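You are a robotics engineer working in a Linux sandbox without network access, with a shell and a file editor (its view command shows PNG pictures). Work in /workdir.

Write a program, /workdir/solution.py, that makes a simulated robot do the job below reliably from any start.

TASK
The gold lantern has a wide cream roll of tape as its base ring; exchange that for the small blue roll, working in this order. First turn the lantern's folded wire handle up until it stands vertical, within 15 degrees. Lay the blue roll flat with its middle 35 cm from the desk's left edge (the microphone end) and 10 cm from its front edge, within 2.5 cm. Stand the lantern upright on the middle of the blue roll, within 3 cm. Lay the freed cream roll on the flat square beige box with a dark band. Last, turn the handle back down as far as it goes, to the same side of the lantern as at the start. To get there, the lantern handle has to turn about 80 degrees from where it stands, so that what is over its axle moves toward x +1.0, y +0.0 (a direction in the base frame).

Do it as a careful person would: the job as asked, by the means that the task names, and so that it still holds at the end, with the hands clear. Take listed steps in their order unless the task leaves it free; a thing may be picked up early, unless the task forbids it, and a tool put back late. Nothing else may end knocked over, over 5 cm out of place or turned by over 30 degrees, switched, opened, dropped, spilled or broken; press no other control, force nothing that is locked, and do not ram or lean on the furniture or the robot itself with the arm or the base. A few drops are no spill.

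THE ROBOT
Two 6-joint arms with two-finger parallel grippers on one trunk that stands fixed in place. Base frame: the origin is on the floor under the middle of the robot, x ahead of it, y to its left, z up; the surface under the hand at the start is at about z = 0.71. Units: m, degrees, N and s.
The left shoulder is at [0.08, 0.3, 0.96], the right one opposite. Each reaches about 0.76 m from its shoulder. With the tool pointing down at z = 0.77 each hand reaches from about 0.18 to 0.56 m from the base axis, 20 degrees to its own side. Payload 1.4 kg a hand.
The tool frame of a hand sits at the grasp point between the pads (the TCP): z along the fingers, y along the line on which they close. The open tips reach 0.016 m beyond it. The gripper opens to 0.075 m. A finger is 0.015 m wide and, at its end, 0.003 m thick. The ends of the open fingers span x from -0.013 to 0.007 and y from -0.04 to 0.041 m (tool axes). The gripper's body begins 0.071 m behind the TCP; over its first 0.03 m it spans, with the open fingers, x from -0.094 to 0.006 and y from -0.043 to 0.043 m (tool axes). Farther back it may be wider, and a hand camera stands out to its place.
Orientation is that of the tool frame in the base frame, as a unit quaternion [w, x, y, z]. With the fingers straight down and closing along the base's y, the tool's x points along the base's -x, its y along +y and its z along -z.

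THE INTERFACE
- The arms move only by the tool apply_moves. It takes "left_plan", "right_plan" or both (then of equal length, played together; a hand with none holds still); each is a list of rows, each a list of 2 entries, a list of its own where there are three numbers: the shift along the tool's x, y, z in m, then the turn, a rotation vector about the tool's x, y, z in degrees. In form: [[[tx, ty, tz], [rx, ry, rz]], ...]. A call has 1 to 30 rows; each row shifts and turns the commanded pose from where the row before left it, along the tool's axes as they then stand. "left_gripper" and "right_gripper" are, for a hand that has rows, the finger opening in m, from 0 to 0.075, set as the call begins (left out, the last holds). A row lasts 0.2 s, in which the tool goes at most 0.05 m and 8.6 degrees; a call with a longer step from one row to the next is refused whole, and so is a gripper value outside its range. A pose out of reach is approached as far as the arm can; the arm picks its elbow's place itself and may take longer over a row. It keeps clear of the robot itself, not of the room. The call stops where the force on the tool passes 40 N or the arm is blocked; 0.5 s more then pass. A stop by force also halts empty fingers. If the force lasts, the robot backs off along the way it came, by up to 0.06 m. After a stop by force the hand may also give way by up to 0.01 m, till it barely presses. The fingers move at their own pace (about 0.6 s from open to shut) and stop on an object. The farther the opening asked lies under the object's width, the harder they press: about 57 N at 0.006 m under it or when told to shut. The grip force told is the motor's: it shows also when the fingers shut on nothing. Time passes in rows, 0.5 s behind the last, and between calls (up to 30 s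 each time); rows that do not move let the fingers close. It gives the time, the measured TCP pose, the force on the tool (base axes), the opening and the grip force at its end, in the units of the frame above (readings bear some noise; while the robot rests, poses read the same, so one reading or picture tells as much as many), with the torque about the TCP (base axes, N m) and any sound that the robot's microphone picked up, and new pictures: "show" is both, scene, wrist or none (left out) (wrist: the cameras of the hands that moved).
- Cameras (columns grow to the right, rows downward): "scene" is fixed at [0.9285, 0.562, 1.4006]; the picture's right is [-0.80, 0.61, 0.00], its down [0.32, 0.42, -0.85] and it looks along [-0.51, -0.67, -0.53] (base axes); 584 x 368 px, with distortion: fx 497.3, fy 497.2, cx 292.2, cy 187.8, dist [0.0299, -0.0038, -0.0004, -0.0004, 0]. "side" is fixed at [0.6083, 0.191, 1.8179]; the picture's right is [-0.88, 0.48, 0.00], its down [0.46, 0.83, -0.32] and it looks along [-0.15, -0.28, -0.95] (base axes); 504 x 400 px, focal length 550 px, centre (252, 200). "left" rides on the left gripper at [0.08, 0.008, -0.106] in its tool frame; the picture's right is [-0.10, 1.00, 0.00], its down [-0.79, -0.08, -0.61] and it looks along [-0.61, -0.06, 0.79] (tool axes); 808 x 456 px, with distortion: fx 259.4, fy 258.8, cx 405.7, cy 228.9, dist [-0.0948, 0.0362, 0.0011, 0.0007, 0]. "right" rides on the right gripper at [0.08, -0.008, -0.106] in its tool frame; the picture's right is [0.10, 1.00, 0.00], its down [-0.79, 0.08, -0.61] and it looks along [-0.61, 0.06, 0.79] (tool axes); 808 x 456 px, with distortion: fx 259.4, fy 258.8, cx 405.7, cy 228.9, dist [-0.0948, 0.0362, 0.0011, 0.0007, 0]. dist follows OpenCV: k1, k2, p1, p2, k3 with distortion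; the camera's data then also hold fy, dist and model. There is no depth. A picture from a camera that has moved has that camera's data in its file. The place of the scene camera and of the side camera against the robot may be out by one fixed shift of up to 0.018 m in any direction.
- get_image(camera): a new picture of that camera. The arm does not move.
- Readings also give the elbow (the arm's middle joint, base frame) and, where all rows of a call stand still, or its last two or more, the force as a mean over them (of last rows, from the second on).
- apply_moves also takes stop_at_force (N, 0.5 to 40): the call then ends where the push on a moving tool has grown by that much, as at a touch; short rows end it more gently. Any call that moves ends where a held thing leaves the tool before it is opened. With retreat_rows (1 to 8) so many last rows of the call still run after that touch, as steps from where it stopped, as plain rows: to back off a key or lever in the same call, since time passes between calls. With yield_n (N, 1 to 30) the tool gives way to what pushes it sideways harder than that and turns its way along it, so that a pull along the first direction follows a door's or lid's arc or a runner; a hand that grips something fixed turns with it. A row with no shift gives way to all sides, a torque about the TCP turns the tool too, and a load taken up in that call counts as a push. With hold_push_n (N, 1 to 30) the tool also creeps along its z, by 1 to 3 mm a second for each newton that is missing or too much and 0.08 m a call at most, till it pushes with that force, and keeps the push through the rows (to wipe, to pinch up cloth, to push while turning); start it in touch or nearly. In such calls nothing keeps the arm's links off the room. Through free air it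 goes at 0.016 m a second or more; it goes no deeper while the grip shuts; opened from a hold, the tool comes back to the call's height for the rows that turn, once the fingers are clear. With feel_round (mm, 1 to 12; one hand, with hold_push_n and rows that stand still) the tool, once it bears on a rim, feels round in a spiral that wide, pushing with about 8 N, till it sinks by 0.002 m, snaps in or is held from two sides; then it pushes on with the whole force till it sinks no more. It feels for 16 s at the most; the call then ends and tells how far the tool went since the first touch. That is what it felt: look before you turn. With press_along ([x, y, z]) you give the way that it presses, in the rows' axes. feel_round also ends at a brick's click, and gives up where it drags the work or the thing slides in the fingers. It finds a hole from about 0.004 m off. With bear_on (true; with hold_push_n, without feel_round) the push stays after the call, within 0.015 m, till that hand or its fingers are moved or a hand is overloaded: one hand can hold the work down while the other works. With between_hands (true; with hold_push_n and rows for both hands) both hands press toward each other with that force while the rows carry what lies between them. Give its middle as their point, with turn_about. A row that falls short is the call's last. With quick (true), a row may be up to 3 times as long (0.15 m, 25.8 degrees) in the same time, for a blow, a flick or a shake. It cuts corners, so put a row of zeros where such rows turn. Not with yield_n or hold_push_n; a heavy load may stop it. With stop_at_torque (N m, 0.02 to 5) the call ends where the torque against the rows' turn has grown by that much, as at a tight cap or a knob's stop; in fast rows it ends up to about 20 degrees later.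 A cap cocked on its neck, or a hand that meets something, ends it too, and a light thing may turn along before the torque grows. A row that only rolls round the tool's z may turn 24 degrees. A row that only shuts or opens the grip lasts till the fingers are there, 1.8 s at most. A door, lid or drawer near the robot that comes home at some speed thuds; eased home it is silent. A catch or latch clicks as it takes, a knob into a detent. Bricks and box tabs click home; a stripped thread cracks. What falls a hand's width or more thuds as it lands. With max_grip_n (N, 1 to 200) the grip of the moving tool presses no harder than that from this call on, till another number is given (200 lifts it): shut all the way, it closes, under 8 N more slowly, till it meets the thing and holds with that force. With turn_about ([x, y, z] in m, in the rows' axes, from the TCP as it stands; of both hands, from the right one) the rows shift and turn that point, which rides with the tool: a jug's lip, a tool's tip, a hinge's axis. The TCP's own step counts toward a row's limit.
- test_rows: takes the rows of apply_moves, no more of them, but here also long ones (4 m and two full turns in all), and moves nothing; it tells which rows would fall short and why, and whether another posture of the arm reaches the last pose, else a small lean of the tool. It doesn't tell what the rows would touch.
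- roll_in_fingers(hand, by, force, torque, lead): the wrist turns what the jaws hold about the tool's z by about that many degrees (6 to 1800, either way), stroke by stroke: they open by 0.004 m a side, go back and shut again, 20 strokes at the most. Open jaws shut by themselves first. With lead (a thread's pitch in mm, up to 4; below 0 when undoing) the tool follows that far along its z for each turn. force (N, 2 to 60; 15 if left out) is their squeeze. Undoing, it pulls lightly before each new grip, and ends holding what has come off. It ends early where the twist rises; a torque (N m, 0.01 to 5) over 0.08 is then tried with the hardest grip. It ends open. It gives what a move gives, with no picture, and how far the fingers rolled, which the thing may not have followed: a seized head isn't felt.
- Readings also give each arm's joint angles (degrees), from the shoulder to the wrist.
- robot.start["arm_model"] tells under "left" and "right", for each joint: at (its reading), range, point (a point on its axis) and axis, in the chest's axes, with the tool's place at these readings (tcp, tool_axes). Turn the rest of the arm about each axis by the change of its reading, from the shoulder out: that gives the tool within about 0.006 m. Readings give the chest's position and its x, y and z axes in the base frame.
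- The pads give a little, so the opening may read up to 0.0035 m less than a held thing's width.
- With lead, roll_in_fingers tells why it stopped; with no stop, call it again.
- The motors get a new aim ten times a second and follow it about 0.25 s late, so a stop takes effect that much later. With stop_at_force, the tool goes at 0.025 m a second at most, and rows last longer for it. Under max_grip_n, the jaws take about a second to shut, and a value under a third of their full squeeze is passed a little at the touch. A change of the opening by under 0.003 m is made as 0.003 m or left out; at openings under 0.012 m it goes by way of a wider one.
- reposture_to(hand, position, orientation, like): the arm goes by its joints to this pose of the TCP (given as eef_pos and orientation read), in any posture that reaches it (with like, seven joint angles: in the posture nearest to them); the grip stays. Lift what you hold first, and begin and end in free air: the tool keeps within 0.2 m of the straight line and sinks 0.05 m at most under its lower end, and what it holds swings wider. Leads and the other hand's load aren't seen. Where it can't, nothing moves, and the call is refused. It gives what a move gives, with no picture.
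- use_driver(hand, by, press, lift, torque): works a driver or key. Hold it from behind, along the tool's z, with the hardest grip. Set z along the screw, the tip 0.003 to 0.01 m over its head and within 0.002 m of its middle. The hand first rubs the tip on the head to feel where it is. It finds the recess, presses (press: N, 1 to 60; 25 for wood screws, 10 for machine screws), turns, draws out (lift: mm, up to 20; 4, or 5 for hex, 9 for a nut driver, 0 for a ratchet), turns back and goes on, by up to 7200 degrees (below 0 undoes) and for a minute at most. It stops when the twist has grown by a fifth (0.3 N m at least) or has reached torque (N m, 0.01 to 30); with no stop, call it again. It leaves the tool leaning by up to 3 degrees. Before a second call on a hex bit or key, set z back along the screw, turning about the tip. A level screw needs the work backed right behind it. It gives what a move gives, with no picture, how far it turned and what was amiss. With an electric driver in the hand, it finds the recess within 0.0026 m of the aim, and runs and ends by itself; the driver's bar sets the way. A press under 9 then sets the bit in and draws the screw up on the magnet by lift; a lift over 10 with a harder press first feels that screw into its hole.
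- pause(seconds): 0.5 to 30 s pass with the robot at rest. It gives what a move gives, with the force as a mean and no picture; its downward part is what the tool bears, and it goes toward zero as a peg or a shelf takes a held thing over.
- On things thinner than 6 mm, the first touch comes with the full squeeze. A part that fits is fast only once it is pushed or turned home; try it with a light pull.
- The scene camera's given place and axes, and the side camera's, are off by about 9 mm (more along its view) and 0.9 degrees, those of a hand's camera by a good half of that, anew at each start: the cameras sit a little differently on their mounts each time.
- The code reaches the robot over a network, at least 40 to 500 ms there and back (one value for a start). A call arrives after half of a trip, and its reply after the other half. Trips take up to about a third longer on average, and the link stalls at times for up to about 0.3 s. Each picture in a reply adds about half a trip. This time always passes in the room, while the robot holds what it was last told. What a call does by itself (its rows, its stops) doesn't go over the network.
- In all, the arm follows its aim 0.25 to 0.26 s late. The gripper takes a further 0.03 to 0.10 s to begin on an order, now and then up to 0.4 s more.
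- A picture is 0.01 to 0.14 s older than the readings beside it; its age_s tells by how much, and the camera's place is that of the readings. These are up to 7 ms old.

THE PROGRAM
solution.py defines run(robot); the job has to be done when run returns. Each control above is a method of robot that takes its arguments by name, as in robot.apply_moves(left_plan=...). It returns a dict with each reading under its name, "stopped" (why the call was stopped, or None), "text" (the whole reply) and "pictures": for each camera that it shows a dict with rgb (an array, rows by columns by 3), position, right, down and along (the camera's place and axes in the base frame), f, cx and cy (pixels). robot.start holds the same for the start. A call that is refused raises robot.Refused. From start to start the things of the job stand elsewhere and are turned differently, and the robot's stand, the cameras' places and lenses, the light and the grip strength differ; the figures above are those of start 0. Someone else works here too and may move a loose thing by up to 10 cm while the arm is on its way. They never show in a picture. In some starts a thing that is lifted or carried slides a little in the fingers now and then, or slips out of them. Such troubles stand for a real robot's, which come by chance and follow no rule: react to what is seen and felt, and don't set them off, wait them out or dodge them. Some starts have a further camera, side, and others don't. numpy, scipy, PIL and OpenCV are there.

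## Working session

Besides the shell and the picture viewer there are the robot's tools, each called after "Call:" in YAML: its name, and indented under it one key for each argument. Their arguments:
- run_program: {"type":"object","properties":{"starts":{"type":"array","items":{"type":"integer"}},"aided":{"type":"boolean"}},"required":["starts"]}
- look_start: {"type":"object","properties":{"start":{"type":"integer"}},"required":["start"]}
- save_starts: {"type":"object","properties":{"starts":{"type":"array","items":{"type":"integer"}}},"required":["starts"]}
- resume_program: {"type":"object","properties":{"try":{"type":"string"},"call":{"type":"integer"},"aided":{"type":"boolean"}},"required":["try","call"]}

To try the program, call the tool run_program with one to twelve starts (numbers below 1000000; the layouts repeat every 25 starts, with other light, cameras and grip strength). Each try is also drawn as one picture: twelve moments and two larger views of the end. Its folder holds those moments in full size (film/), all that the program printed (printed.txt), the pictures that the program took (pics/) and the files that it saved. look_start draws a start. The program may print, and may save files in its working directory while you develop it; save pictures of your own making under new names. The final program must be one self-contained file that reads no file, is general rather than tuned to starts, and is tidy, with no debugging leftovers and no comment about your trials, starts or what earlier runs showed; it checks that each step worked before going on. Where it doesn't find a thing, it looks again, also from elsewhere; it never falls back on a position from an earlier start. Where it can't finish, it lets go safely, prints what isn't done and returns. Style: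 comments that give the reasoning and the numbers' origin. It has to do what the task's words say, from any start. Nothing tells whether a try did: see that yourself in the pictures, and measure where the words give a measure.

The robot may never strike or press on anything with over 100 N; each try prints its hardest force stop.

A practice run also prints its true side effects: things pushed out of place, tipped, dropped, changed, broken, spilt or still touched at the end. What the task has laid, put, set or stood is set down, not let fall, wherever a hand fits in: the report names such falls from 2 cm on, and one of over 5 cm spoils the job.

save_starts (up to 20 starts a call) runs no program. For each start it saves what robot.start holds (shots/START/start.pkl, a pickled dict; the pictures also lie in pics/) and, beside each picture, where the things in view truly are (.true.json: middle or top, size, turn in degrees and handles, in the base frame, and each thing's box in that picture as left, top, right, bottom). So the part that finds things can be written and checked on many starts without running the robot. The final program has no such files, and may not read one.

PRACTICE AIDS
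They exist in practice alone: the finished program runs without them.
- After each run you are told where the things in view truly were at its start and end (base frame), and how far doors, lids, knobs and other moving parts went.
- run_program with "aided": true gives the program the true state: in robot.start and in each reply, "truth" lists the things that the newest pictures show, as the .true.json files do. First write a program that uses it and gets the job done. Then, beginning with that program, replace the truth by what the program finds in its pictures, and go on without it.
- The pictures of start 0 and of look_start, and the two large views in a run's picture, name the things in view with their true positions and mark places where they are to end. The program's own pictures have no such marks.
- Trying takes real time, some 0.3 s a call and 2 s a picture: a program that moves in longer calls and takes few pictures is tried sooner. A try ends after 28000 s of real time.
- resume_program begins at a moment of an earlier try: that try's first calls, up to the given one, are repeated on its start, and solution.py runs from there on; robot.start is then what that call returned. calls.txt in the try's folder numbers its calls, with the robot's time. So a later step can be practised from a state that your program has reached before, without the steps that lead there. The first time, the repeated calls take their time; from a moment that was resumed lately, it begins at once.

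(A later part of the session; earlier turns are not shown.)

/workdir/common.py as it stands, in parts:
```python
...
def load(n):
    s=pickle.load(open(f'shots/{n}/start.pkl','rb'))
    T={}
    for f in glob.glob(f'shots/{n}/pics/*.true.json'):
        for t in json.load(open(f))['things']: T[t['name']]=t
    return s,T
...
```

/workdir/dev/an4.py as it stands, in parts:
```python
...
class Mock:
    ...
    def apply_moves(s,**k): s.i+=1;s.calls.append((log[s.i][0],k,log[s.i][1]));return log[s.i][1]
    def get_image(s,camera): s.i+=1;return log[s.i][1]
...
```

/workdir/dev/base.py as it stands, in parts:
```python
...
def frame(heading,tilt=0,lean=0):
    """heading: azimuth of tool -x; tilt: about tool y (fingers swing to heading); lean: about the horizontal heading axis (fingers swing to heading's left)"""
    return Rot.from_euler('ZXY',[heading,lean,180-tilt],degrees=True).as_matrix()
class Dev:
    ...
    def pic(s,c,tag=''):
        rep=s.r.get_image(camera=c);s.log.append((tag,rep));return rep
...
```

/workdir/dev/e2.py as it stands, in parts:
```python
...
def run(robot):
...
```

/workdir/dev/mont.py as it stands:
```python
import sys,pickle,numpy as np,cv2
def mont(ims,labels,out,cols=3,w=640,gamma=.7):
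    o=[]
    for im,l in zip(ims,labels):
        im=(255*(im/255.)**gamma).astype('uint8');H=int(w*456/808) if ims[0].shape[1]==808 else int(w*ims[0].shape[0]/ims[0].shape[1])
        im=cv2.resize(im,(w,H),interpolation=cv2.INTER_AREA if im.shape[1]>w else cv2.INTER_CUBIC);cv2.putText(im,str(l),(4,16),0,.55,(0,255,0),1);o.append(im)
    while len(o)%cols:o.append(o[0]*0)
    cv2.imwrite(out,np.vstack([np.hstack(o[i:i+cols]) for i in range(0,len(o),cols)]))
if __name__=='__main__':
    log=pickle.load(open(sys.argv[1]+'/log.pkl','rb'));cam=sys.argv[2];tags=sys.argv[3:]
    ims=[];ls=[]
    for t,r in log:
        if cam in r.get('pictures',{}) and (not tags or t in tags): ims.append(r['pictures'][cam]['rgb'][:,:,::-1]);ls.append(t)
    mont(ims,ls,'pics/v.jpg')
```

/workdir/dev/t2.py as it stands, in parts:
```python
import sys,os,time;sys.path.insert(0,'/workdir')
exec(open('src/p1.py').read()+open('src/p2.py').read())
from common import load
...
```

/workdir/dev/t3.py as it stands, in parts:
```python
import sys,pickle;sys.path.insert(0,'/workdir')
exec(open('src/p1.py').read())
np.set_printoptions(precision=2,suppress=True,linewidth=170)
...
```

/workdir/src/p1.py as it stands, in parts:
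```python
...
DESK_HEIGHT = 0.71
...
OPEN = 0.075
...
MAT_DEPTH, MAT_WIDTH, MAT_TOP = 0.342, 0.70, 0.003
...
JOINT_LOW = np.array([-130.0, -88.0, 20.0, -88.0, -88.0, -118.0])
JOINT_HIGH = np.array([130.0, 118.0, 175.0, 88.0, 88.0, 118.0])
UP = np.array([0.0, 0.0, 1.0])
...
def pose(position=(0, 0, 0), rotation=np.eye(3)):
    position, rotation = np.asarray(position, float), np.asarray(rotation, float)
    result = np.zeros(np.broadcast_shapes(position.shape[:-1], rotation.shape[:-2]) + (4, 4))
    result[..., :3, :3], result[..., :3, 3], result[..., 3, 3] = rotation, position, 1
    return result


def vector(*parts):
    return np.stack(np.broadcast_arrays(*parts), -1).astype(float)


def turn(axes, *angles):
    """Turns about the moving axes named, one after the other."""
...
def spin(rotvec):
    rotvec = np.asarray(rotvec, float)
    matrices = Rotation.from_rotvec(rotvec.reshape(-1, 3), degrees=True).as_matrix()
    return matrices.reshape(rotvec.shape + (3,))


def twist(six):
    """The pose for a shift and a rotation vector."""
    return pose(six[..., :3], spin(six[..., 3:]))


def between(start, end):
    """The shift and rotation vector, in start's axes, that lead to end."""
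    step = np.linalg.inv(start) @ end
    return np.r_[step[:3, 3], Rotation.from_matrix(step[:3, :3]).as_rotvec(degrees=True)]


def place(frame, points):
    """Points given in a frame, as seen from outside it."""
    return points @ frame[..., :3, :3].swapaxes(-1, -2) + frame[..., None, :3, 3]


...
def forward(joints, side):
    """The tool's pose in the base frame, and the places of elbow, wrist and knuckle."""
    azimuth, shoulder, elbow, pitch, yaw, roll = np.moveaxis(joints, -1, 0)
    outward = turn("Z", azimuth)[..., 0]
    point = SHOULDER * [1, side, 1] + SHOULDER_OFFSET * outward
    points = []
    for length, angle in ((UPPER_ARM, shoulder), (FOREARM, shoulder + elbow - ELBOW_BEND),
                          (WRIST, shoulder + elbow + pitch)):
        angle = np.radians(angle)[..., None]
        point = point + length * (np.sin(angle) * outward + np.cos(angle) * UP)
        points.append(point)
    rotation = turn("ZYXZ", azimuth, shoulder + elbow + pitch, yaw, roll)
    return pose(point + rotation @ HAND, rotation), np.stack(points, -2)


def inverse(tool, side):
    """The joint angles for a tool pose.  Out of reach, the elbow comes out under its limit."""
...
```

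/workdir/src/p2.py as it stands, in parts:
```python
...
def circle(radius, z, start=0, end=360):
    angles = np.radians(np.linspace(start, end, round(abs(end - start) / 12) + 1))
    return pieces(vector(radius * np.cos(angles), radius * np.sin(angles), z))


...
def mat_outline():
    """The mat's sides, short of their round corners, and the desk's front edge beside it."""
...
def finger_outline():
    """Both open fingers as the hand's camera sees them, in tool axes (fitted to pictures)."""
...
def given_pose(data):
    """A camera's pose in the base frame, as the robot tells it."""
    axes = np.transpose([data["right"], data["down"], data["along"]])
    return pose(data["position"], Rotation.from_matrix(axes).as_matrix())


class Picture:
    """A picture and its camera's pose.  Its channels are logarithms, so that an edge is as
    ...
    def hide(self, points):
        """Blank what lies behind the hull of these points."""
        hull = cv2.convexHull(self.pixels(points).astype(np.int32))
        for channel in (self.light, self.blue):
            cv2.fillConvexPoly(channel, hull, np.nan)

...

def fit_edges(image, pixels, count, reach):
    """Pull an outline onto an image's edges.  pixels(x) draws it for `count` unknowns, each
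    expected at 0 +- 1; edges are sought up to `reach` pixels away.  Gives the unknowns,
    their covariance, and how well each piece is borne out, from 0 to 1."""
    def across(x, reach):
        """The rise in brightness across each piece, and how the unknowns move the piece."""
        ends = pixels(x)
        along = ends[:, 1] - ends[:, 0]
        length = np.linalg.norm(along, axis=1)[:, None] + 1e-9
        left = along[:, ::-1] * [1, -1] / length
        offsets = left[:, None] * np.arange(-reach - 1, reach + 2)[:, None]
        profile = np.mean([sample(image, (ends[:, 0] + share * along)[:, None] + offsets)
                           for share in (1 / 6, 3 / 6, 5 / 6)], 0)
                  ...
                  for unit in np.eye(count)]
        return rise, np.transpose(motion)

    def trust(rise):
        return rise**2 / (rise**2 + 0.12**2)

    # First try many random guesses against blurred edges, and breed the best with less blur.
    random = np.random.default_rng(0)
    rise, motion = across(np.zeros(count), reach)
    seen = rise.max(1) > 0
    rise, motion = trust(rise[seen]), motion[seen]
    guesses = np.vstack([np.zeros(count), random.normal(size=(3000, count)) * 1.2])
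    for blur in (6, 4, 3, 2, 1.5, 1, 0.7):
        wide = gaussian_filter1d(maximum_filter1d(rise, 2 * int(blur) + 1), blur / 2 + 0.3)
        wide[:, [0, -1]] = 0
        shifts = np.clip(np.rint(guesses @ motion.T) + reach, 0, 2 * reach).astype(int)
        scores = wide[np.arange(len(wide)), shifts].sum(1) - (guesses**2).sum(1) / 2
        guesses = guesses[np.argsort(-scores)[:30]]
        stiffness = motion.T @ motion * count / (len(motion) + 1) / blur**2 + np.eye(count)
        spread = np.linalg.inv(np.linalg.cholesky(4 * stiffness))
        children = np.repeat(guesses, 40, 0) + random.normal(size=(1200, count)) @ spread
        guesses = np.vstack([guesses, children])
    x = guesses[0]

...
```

```bash
cd /workdir; python3 - <<'E'
s=open('src/p1.py').read()
s=s.replace('''    """The tool's pose in the base frame, and the places of elbow, wrist and knuckle."""''','''    """The tool's pose in the base frame, and the places of the elbow, the wrist, the
    knuckle and the motor that stands out from it."""''')
s=s.replace('''    rotation = turn("ZYXZ", azimuth, shoulder + elbow + pitch, yaw, roll)
    return''','''    knuckle = turn("ZY", azimuth, shoulder + elbow + pitch)
    points.append(point - 0.06 * knuckle[..., 0])
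    rotation = knuckle @ turn("XZ", yaw, roll)
    return''')
open('src/p1.py','w').write(s)
E
cat > src/p3.py <<'E'
# ---------------------------------------------------------------- keeping clear
# Obstacles are cylinders, rows of (middle, axis, half length, radius).  The arm is a set
# of balls, rows of (middle, radius).

def rod(start, end, radius):
    span = np.subtract(end, start)
    length = np.linalg.norm(span)
    return np.r_[start + span / 2, span / length, length / 2, radius]


def post(foot, height, radius):
    return rod(foot, foot + height * UP, radius)


def clearances(balls, obstacles):
    """Each ball's distance from the nearest obstacle."""
    balls, obstacles = balls.astype(np.float32), np.array(obstacles, np.float32)
    points, middles, axes = balls[..., :3], obstacles[:, :3], obstacles[:, 3:6]
    along = points @ axes.T - (middles * axes).sum(1)
    square = (points**2).sum(-1)[..., None] - 2 * points @ middles.T + (middles**2).sum(1)
    across = np.sqrt(np.maximum(square - along**2, 0)) - obstacles[:, 7]
    along = abs(along) - obstacles[:, 6]
    outside = np.hypot(np.maximum(along, 0), np.maximum(across, 0))
    return (outside + np.minimum(np.maximum(along, across), 0)).min(-1) - balls[..., 3]


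def hand_balls(gap):
    """The gripper in tool axes, after the task's figures: fingertips first, then fingers,
    body, motor and camera."""
    finger = np.array([[-.001, .002, .009, .008], [-.006, .004, -.007, .012],
                       [-.008, .006, -.026, .015], [-.008, .009, -.052, .017],
                       [-.036, .004, -.048, .014]]) + [0, gap / 2, 0, 0]
    fingers = np.stack([finger, finger * [1, -1, 1, 1]], 1).reshape(-1, 4)
    body = [[x, y, -.086, .024] for x in (-.012, -.044, -.076) for y in (-.03, .03)]
    rest = [[-.044, 0, -.125, .034], [-.044, 0, -.165, .034], [.03, 0, -.115, .014],
            [.085, 0, -.11, .02]]
    return np.vstack([fingers, body, rest])


def glide(start, end, count):
    """Poses along the straight line from start to end, turning evenly."""
    return start @ twist(np.linspace(0, 1, count)[:, None] * between(start, end))


COMFORT = 0.03      # more room than this is no better
TIGHT = 0.002       # with less room than this a move is not made


# ---------------------------------------------------------------- the arm

class Arm:
    """One arm, moved by where its fingers truly are in the mat's frame.

    What is wrong with the readings is kept in a Kalman filter of 16 numbers: the mat's x, y,
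    z and yaw in the base frame, an offset for each joint, and a shift and turn of the hand.
    """

    def __init__(self, robot, name):
        self.robot, self.name, self.side = robot, name, 1 if name == "left" else -1
        self.errors, self.doubt = np.zeros(16), np.zeros((16, 16))
        self.fingers = np.eye(4)    # the true tool, from where the camera's mount would have it
        self.backdrops = []         # pictures of the open fingers, to find that out
        self.grip, self.weight = OPEN, 0.0
        self.read(robot.start)
        self.aim = self.joints - self.sag(self.joints)
        self.mount = (np.linalg.inv(forward(self.joints, self.side)[0])
                      @ given_pose(robot.start["pictures"][name]))

    def assume_mat(self, corner):
        """Start the filter.  The spreads are those of a rough find and of the task's text."""
        self.errors = np.r_[corner[:2], 0, corner[2], np.zeros(12)]
        self.doubt = np.diag([0.03, 0.03, 0.003, 3] + [2] * 6 + [0.005] * 3 + [1] * 3)**2

    def read(self, reply):
        w, x, y, z = reply[f"{self.name}_orientation"]
        tool = pose(reply[f"{self.name}_eef_pos"], Rotation.from_quat([x, y, z, w]).as_matrix())
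        self.joints, self.gap = inverse(tool, self.side), reply[f"{self.name}_finger_gap"]

    def base(self, errors):
        return np.linalg.inv(pose(errors[:3] + DESK_HEIGHT * UP, turn("Z", errors[3])))

    def hand(self, errors):
        return (self.base(errors) @ forward(self.joints + errors[4:10], self.side)[0]
                @ twist(errors[10:]))

    @property
    def tool(self):
        return self.hand(self.errors) @ self.fingers

    def joints_for(self, tools):
        """What the joints read when the fingers are truly at these poses."""
        flange = np.linalg.inv(twist(self.errors[10:]) @ self.fingers)
        in_base = np.linalg.inv(self.base(self.errors)) @ tools @ flange
        return inverse(in_base, self.side) - self.errors[4:10]

    def sag(self, joints):
        """How far the soft joints come to rest from their aim: a part that is always there,
        and a part from the weight in the hand (give in degrees per N m, as measured)."""
        if not self.weight:
            return np.array([0, 0, 1.5, -1, 0, 0])
        nudged = joints[..., None, :] + np.vstack([np.zeros(6), np.eye(6)])
        heights = forward(nudged, self.side)[0][..., 2, 3]
        levers = (heights[..., :1] - heights[..., 1:]) / np.radians(1)
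        return [0, 0, 1.5, -1, 0, 0] + self.weight * levers * [0, 0.75, 1.5, 4.0, 5.5, 5.5]

    # Seeing.

    def look(self):
        """Take a picture and tell from the mat in it where the camera is."""
        picture = self.photograph()
        outline = mat_outline()
        picture.mat_seen = self.measure(picture, picture.light, lambda _: outline)[1].sum()
        return picture

    def photograph(self):
        data = self.robot.get_image(camera=self.name)["pictures"][self.name]
        picture = Picture(data, self.hand(self.errors) @ self.mount)
        if self.gap > OPEN - 0.002:
            self.backdrops.append(picture.light.copy())
        inside = self.gap / 2 - 0.002
        finger = np.array([[.009, inside, .02], [.009, inside + .008, .02], [-.002, inside, .02],
                           [.011, inside + .028, -.055], [-.085, inside, -.068],
                           [.011, inside, -.075]])
        body = np.array([[x, y, z] for x in (.012, -.09) for y in (-.06, .06)
                         for z in (-.066, -.12)])
        for part in (finger, finger * [1, -1, 1], body):
            picture.hide(place(self.tool, part))
        return picture

    def measure(self, picture, channel, outline, spread=(), reach=40, least=0.0):
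        """Fit outline(unknowns) and the camera's pose to the newest picture.  The unknowns are
        expected at 0 +- spread.  Gives them and each piece's support; the filter learns from
        the fit if the mean support is at least `least`."""
        hand = self.hand(self.errors)
        slopes = np.transpose([between(hand, self.hand(self.errors + 1e-3 * unit)) / 1e-3
                               for unit in np.eye(16)])
        root = np.linalg.cholesky(slopes @ self.doubt @ slopes.T)
        modes = self.doubt @ np.linalg.solve(root, slopes).T    # the six that move the camera

        def pixels(x):
            camera = self.hand(self.errors + modes @ x[:6]) @ self.mount
            return picture.pixels(outline(x[6:] * spread), camera)

        x, doubt, support = fit_edges(channel, pixels, 6 + len(spread), reach)
        if support.mean() >= least:
            self.errors = self.errors + modes @ x[:6]
            self.doubt = self.doubt - modes @ (np.eye(6) - doubt[:6, :6]) @ modes.T
            picture.camera = self.hand(self.errors) @ self.mount
        return x[6:] * spread, support

    def find_fingers(self, picture):
        """The camera sits up to 17 mm off its told place on the gripper.  The mean of several
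        pictures blurs all but the fingers, whose outline then gives the true place."""
        image, outline = np.mean(self.backdrops, 0), finger_outline()
        spread = np.array([0.005] * 3 + [0.4] * 3)
        fits = []
        for first in np.random.default_rng(0).normal(size=(8, 6)) * [1, 1, 1, 0, 0, 0]:
            for _ in range(2):
                x, _, support = fit_edges(image, lambda x: picture.pixels(
                    place(twist((first + x) * spread), outline), self.mount), 6, 45)
                first = (first + x) * [1, 1, 1, 0, 0, 0] + x * 0
            fits.append((support.mean(), first, x))
        support, first, x = max(fits, key=lambda fit: fit[0])
        self.fingers = twist((first + x * [0, 0, 0, 1, 1, 1]) * spread)
        return support

    # Planning.

    def balls(self, tools, gap, cargo=()):
        """The arm's bulk with the tool at these poses, and its joint angles."""
        joints = self.joints_for(tools)
        links = place(self.base(self.errors), forward(joints + self.errors[4:10], self.side)[1])
        shares = [[.75, .25, 0, 0], [.5, .5, 0, 0], [.25, .75, 0, 0], *np.eye(4)[1:]]
        hand = np.vstack([hand_balls(gap), *cargo])
        middles = np.concatenate([place(tools, hand[:, :3]), shares @ links], -2)
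        radii = np.r_[hand[:, 3], [0.036] * 3, [0.042] * 3]
        return vector(*np.moveaxis(middles, -1, 0), radii), joints

    def room(self, tools, obstacles, gap, cargo=()):
        """The least clearance at each pose.  A degree from a joint's end counts as 3 mm."""
        balls, joints = self.balls(tools, gap, cargo)
        aims = joints - self.sag(joints)
        slack = 0.003 * np.minimum(aims - JOINT_LOW, JOINT_HIGH - aims).min(-1)
        over_desk = balls[..., 2] - balls[..., 3] - MAT_TOP
        # The fingers, and what they hold, have their work at the desk.
        over_desk[..., :6] += COMFORT
        over_desk[..., len(hand_balls(gap)):-6] = COMFORT
        return np.minimum(slack, np.minimum(over_desk, clearances(balls, obstacles)).min(-1))

    def route(self, goal, obstacles, gap, cargo=()):
        """A clear way to the goal, and its least room: the straight line, bent by three sine
        waves that a cross-entropy search picks.  Cargo stays level, low and over the desk,
        so that it comes to no harm if it slips."""
        straight = glide(self.tool, goal, 32)
        waves = np.sin(np.pi * np.linspace(0, 1, 32)[:, None] * [1, 2, 3])
        freedom = [.06, .06, .004, 0, 0, 25] if len(cargo) else [.06, .06, .08, 15, 15, 20]
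        spread, centre = np.outer([1, 0.5, 0.3], freedom), np.zeros((3, 6))
        random, bends = np.random.default_rng(0), np.zeros((1, 3, 6))
        for round_ in range(14):
            offsets = waves @ bends
            offsets[..., 2] = np.maximum(offsets[..., 2], 0)
            ways = pose(straight[:, :3, 3] + offsets[..., :3],
                        spin(offsets[..., 3:]) @ straight[:, :3, :3])
            room = self.room(ways, obstacles, gap, cargo)
            if len(cargo):
                depth = place(ways, np.mean(cargo, 0)[None, :3])[..., 0, 0]
                room = np.minimum(room, depth)
            lack = np.maximum(COMFORT - room, 0) / COMFORT
            jumps = abs(np.diff(self.joints_for(ways), axis=1)).max((1, 2))
            cost = ((lack**3).mean(1) + (lack**3).max(1) + np.maximum(jumps - 12, 0)
                    + 0.004 * ((bends / np.maximum(freedom, 0.001))**2).sum((1, 2)))
            order = np.argsort(cost)
            way, least = ways[order[0]], room[order[0]]
            if round_ == 0 and least.min() >= min(least[0], least[-1], COMFORT) - 0.002 > TIGHT:
                break
            if round_:
                centre = bends[order[:12]].mean(0)
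                spread = 0.6 * bends[order[:12]].std(0) + 0.4 * spread
            bends = np.vstack([bends[order[:1]], centre + spread * random.normal(size=(100, 3, 6))])
        return way, least

    # Moving.

    def send(self, rows, **options):
        reply = self.robot.apply_moves(**{f"{self.name}_plan": rows,
                                          f"{self.name}_gripper": self.grip}, **options)
        before = self.joints
        self.read(reply)
        # Play and flex make the hand's error drift as the joints move.
        drift = min(abs(self.joints - before).max() / 20, 1) + 0.02
        self.doubt[10:, 10:] += drift * np.diag([0.002] * 3 + [0.4] * 3)**2
        return reply

    def follow(self, tools, step=0.03, weight=None):
        """Move through these poses, at most `step` a row.  Rows shift the aim, not the tool, so
        they are reckoned from where the joints are now.  With a weight given, the aim takes
        it up or puts it down on the way.  Tells whether the call ran to its end."""
        joints = np.vstack([self.joints, self.joints_for(np.array(tools))])
        rest = self.joints - self.aim - self.sag(self.joints)
        self.weight = self.weight if weight is None else weight
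        aims = np.vstack([self.aim, (joints - self.sag(joints) - rest)[1:]])
        aims[1:] = np.clip(aims[1:], JOINT_LOW - [0, 0, 4, 0, 0, 0], JOINT_HIGH - 0.5)
        poses = forward(aims, self.side)[0]
        moves = np.array([between(*pair) for pair in zip(poses, poses[1:])])
        lengths = np.maximum(np.linalg.norm(moves[:, :3], axis=1) / step,
                             np.linalg.norm(moves[:, 3:], axis=1) / (200 * step))
        marks = np.r_[0, np.cumsum(lengths + 1e-6)]
        even = np.linspace(0, marks[-1], int(marks[-1] * 1.1) + 2)
        aims = vector(*(np.interp(even, marks, column) for column in aims.T))
        poses = forward(aims, self.side)[0]
        rows = [between(*pair).reshape(2, 3).tolist() for pair in zip(poses, poses[1:])]
        for first in range(0, len(rows), 30):
            reply = self.send(rows[first:first + 30])
            self.aim = aims[min(first + 30, len(rows))]
            if reply["stopped"] or "out of reach" in reply["text"]:
                self.aim = self.joints - self.sag(self.joints)
                return False
        return True

    def move(self, goal, step=0.012, within=0.0015, weight=None):
        """Go straight to a pose, then take out what the joints' friction has left."""
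        for _ in range(4):
            if not self.follow(glide(self.tool, goal, 6)[1:], step, weight):
                return False
            if np.linalg.norm(between(self.tool, goal)[:3]) < within:
                break
        return True

    def set_grip(self, opening):
        self.grip = opening
        self.send([[[0, 0, 0], [0, 0, 0]]] * 4)


E
```

```text
(no output)
```

```bash
cd /workdir; python3 - <<'E'
s=open('src/p2.py').read()
s=s.replace('def fit_edges(image, pixels, count, reach):','def fit_edges(image, pixels, first, reach):')
s=s.replace('''pixels(x) draws it for `count` unknowns, each
    expected at 0 +- 1; edges are sought up to `reach` pixels away.  Gives the unknowns,
    their covariance, and how well each piece is borne out, from 0 to 1."""
''','''pixels(x) draws it for the unknowns x, each
    expected at 0 +- 1; edges are sought up to `reach` pixels from where the first guess has
    them.  Gives x, its covariance, and how well each piece is borne out, from 0 to 1."""
    count = len(first)

''')
s=s.replace('rise, motion = across(np.zeros(count), reach)','rise, motion = across(first, reach)')
s=s.replace('np.vstack([np.zeros(count), random.normal','np.vstack([first, random.normal')
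s=s.replace('np.rint(guesses @ motion.T)','np.rint((guesses - first) @ motion.T)')
open('src/p2.py','w').write(s)
s=open('src/p3.py').read()
s=s.replace('fit_edges(channel, pixels, 6 + len(spread), reach)','fit_edges(channel, pixels, np.zeros(6 + len(spread)), reach)')
a=s.index('        fits = []\n');b=s.index('    # Planning.')
s=s[:a]+'''
        def pixels(x):
            return picture.pixels(place(twist(x * spread), outline), self.mount)

        fits = [fit_edges(image, pixels, fit_edges(image, pixels, first, 45)[0], 20)
                for first in np.random.default_rng(0).normal(size=(6, 6))]
        x, _, support = max(fits, key=lambda fit: fit[2].mean())
        self.fingers = twist(x * spread)
        return support.mean()

'''+s[b:]
open('src/p3.py','w').write(s)
E
cat > dev/H.py <<'E'
import sys,os,time,pickle,glob;sys.path.insert(0,'/workdir');sys.path.insert(0,'/workdir/dev');os.chdir('/workdir')
exec(compile(''.join(open(f).read() for f in sorted(glob.glob('src/p?.py'))),'sol','exec'))
from mont import mont
np.set_printoptions(precision=3,suppress=True,linewidth=190)
def mat_of(T):
    L=T['table lantern'];yaw=L['yaw']+90
    return np.r_[(np.r_[L['centre'][:2],0]-turn('Z',yaw)@[.108,-.128,0])[:2],yaw]
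def tomat(M,p): return turn('Z',M[2]).T@(np.array(p)-[M[0],M[1],.71])
class Fake:
    def __init__(s,start): s.start=start
    def get_image(s,camera): return s.now
def oldlog(run,h):
    log=pickle.load(open(f'runs/{run}/log.pkl','rb'));s=log[0][1];T={t['name']:t for t in s['truth']};M=mat_of(T)
    f=Fake(s);a=Arm(f,h);a.assume_mat(M+[.01,-.01,1])
    for tag,r in log[1:]:
        T.update({t['name']:t for t in r.get('truth') or []})
        if h in r.get('pictures',{}) and h+'_eef_pos' in r:
            f.apply_moves=lambda **k:r;a.send([]);f.now=r
            yield tag,a,r['pictures'][h],M,T
def canvas(data,k=1,g=.7):
    return cv2.resize((255*(data['rgb'][:,:,::-1]/255.)**g).astype('uint8'),None,fx=k,fy=k,interpolation=cv2.INTER_CUBIC)
def dots(im,U,q=None,k=1,col=None):
    for i,u in enumerate(U):
        if abs(u).max()<2000: cv2.circle(im,tuple(((u.mean(0)+.5)*k*16-8).astype(int)),16,col or ((0,255,0) if q is None or q[i]>.3 else (0,0,255)),-1,cv2.LINE_AA,4)
    return im
def ortho(pic,data,area,z,cell):
    xs=np.arange(area[1],area[0],-cell);ys=np.arange(area[3],area[2],-cell)
    u=pic.pixels(vector(xs[:,None],ys,z)).astype('f4')
    return cv2.remap(canvas(data),u[...,0],u[...,1],cv2.INTER_CUBIC)
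E
cat > dev/t4.py <<'E'
from H import *
O=[]
for run in['005_start0','006_start10','006_start17','006_start22']:
  for h in('right','left'):
    for tag,a,data,M,T in oldlog(run,h):
        before=a.tool;t=time.time();p=a.look();t=time.time()-t
        if h=='right' and run[-1] in '0' or tag in('a0','lup','l0'): print(run[4:],f'{tag:6}',round(p.mat_seen),between(before,a.tool)*[1e3,1e3,1e3,1,1,1],round(t,2))
        if tag in('a1','a2','l0'): print('   fingers',len(a.backdrops),a.find_fingers(p).round(2),between(np.eye(4),a.fingers)*[1e3,1e3,1e3,1,1,1])
        if tag=='a2':
            b=T['sealed box of bass strings'];c=tomat(M,b['centre']);O.append(ortho(p,data,(c[0]-.08,c[0]+.08,c[1]-.08,c[1]+.08),.017,.0004));print(b['yaw'])
    if h=='right':print(a.errors)
cv2.imwrite('pics/v.jpg',np.hstack([o[:400,:400] for o in O]))
E
python3 dev/t4.py
```

```text
start0 a0     91 [-16.573  -4.05   -1.244  -1.101  -1.27    2.618] 0.08
start0 a1     90 [ 8.71  -3.865 -0.679 -0.127  0.718 -0.353] 0.07
   fingers 2 0.51 [ 1.471 -1.225 -1.032  0.118 -0.008 -0.01 ]
start0 a2     94 [-0.421 -2.558  3.459 -0.038  0.163 -0.201] 0.05
   fingers 3 0.45 [ 1.422 -1.268 -1.181  0.114  0.008  0.011]
-91.0
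start0 a3     60 [ 3.471  3.036 -3.092 -0.205  0.354 -0.069] 0.05
start0 a4     63 [-3.02   1.966 -5.914  0.093 -0.641 -0.167] 0.05
start0 a5     88 [-0.994 -1.44   0.585 -0.205  0.132 -0.248] 0.06
start0 a6     82 [-3.397  3.126  1.426 -0.799 -0.282  0.497] 0.06
start0 a7     76 [-2.206 -0.616  1.54   0.797  0.097  0.232] 0.06
start0 a8     104 [ 2.165 -1.477  1.088  0.075  0.007 -0.041] 0.07
start0 pre1   51 [ 3.426 -0.861  3.126  0.299  0.09   0.125] 0.06
start0 pre2   47 [-1.305  0.333  0.135  0.072 -0.261 -0.162] 0.06
start0 at     34 [-0.551 -0.278  0.353 -0.022  0.036  0.103] 0.06
start0 cage   28 [-0.314  0.141 -0.176 -0.025  0.067 -0.045] 0.06
start0 arc60  46 [-0.487  1.664 -1.615 -0.142 -0.075 -0.479] 0.05
start0 arc40  44 [ 0.161 -0.021 -2.531 -0.211 -0.151 -0.132] 0.06
start0 arc20  56 [-1.294 -0.612 -1.108 -0.04  -0.071  0.042] 0.05
start0 arc0   52 [-0.84   0.228  0.476 -0.125  0.03   0.046] 0.06
start0 pinch  53 [ 0.197 -0.135  0.208 -0.004  0.095  0.008] 0.05
start0 lift   57 [ 0.801  1.443  0.297 -0.203  0.146  0.066] 0.05
start0 carry  55 [-8.489 -4.325  4.551  0.83  -0.58   0.513] 0.06
start0 down   53 [ 7.749  2.581 -4.32  -0.565  0.477 -0.754] 0.06
start0 back   56 [ 1.068 -0.943 -0.147  0.145  0.341  0.084] 0.06
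start0 away   70 [ 1.265  6.705  0.546  0.695 -0.222  0.442] 0.06
[ 0.387  0.006 -0.002  0.083 -0.958 -0.901  3.096 -2.724 -1.78   2.093  0.003  0.009 -0.008  1.149 -0.529 -0.044]
start10 a0     85 [-30.826   3.998   7.898   1.045  -4.871  -5.92 ] 0.07
start10 a1     95 [-4.072  4.111  3.162  0.473 -0.247 -0.125] 0.06
   fingers 2 0.4 [10.17  -7.034  2.879  0.175  0.129 -0.148]
start10 a2     89 [-3.081 -2.661  4.258 -0.033 -0.096 -0.17 ] 0.06
   fingers 3 0.49 [16.922 -3.54  -9.52   0.407 -0.007 -0.242]
-33.0
start10 a3     25 [-2.487  3.752  0.968 -0.306 -0.384 -0.016] 0.05
start10 a4     50 [ 5.311  9.941 -3.24  -1.288  1.297 -0.009] 0.05
start10 a5     56 [-0.559  0.646 -7.972  0.787 -0.297 -0.133] 0.06
start10 a6     51 [1.073 4.782 1.33  0.15  0.083 0.595] 0.04
start10 a7     79 [-4.013 -2.856 -0.193  0.541  0.495 -1.065] 0.04
start10 a8     62 [-4.639 -6.124 -1.005  0.027 -0.12   0.04 ] 0.06
start10 a9     49 [-0.675 -1.038  2.576  0.143  0.064  0.266] 0.06
start10 a10    64 [ 0.686 -0.651  0.712  0.037  0.096 -0.232] 0.06
start10 a11    37 [ 1.428  4.249  0.472 -0.164 -0.061  0.187] 0.05
start10 a12    78 [ 2.875  2.575 -1.212  0.393 -0.1    0.087] 0.07
[ 0.355  0.001  0.002  0.853  0.224  0.795 -0.191 -5.103  0.464 -4.18  -0.012  0.008 -0.     0.146 -0.271 -1.598]
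start10 lup    105 [-15.578   1.602  -1.994   1.294   3.225  -0.611] 0.07
start10 l0     110 [-0.322  0.977 -2.158 -0.204  0.403  0.063] 0.08
   fingers 2 0.6 [ 1.503 -2.351  0.223 -0.082  0.062  0.025]
start17 a0     133 [ -8.812  -7.625 -11.938   1.687  -4.03   -1.182] 0.07
   fingers 2 0.54 [-2.58  -1.051  8.369  0.158  0.137 -0.025]
   fingers 3 0.5 [-2.358 -1.106  7.945  0.267  0.09  -0.073]
98.0
[ 0.352  0.003  0.002  0.84  -0.008  0.333 -1.266 -2.311  1.421 -0.716  0.005  0.004 -0.013  0.198 -0.567 -0.604]
start17 lup    103 [-11.7     1.14   -4.502   1.695   0.496  -4.359] 0.06
start17 l0     101 [ 0.793  1.927 -3.529  0.502  0.366 -0.273] 0.06
   fingers 2 0.45 [-2.214 -1.903  0.384 -0.111 -0.086  0.144]
start22 a0     122 [-10.071 -12.546  -9.651  -1.839  -1.78   -1.142] 0.06
   fingers 2 0.47 [-3.677  3.498  6.931  0.314  0.206 -0.084]
   fingers 3 0.47 [-3.179  3.559  6.649  0.572  0.141 -0.168]
17.0
[ 0.39  -0.041  0.001  0.884 -0.387  0.024 -0.151 -0.806 -2.027 -1.094  0.007 -0.003 -0.012  0.031 -0.495 -0.393]
start22 lup    104 [-16.26    4.924  -3.953   3.272   0.981   0.015] 0.07
start22 l0     107 [-1.951 -2.41  -1.75  -0.248  0.385  0.167] 0.06
   fingers 2 0.57 [ 3.746 -4.392  1.072 -0.059  0.105  0.024]
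```

View /workdir/pics/v.jpg

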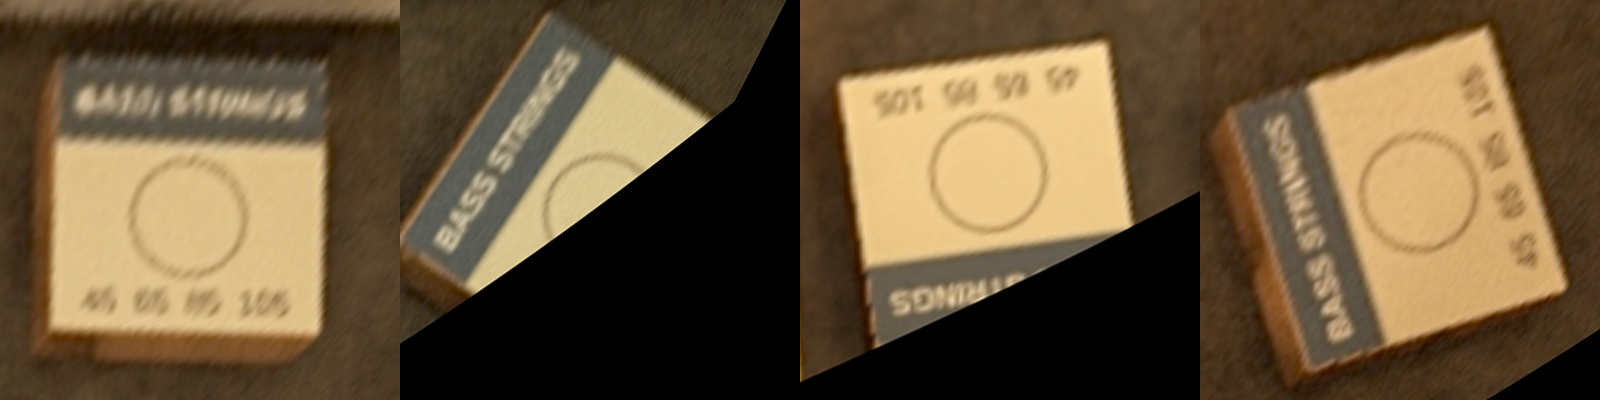

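```bash
cd /workdir; python3 - <<'E'
s=open('src/p3.py').read()
s=s.replace('''        image, outline = np.mean(self.backdrops, 0), finger_outline()
        spread = np.array([0.005] * 3 + [0.4] * 3)
''','''        image, outline = np.mean(self.backdrops, 0), finger_outline()
        spread = np.array([0.004, 0.004, 0.008, 0.4, 0.4, 0.4])     # most along its view
''')
s=s.replace("return picture.pixels(place(twist(x * spread), outline), self.mount)","return picture.pixels(outline, self.mount @ twist(x * spread))")
s=s.replace("self.fingers = twist(x * spread)","self.fingers = self.mount @ np.linalg.inv(self.mount @ twist(x * spread))")
s=s.replace("[2] * 6 + [0.005] * 3","[2] * 6 + [0.008] * 3")
open('src/p3.py','w').write(s)
E
cat > dev/t5.py <<'E'
from H import *
O=[];F=[]
for run,tags in[('005_start0',('a1','pre2','arc0','back','away')),('006_start10',('a4','a6')),('006_start17',('a5',))]:
    for tag,a,data,M,T in oldlog(run,'right'):
        p=a.look()
        if tag in tags:
            u=np.clip(p.pixels(tomat(M,T['table lantern']['centre'])).astype(int)-[120,110],0,[568,236])
            c=lambda im:im[u[1]:u[1]+220,u[0]:u[0]+240]
            g=lambda im,lo,hi:cv2.cvtColor(np.clip((np.nan_to_num(c(im))-lo)/(hi-lo)*255,0,255).astype('uint8'),cv2.COLOR_GRAY2BGR)
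            O.append(np.vstack([c(canvas(data)),g(-p.blue,0,1.6),g(p.light,2.5,5.6)]))
        if tag=='a5':
            print(a.find_fingers(p),between(np.eye(4),a.fingers)*[1e3,1e3,1e3,1,1,1])
            im=cv2.cvtColor(np.clip((np.mean(a.backdrops,0)-2.5)*85,0,255).astype('uint8'),cv2.COLOR_GRAY2BGR)
            F.append(dots(cv2.resize(im,None,fx=1.5,fy=1.5),p.pixels(place(a.fingers,finger_outline()),a.mount),k=1.5)[250:600,290:930])
cv2.imwrite('pics/v.jpg',np.vstack([np.hstack(O),np.hstack(F)]))
E
python3 dev/t5.py
```

```text
0.5753494259526232 [ 1.057 -1.227 -0.508  0.106  0.122  0.092]
0.4912087011559273 [17.062 -3.407 -9.929  0.374  0.021 -0.22 ]
0.5481772264728155 [-2.71  -1.027  9.041  0.403  0.199 -0.039]
```

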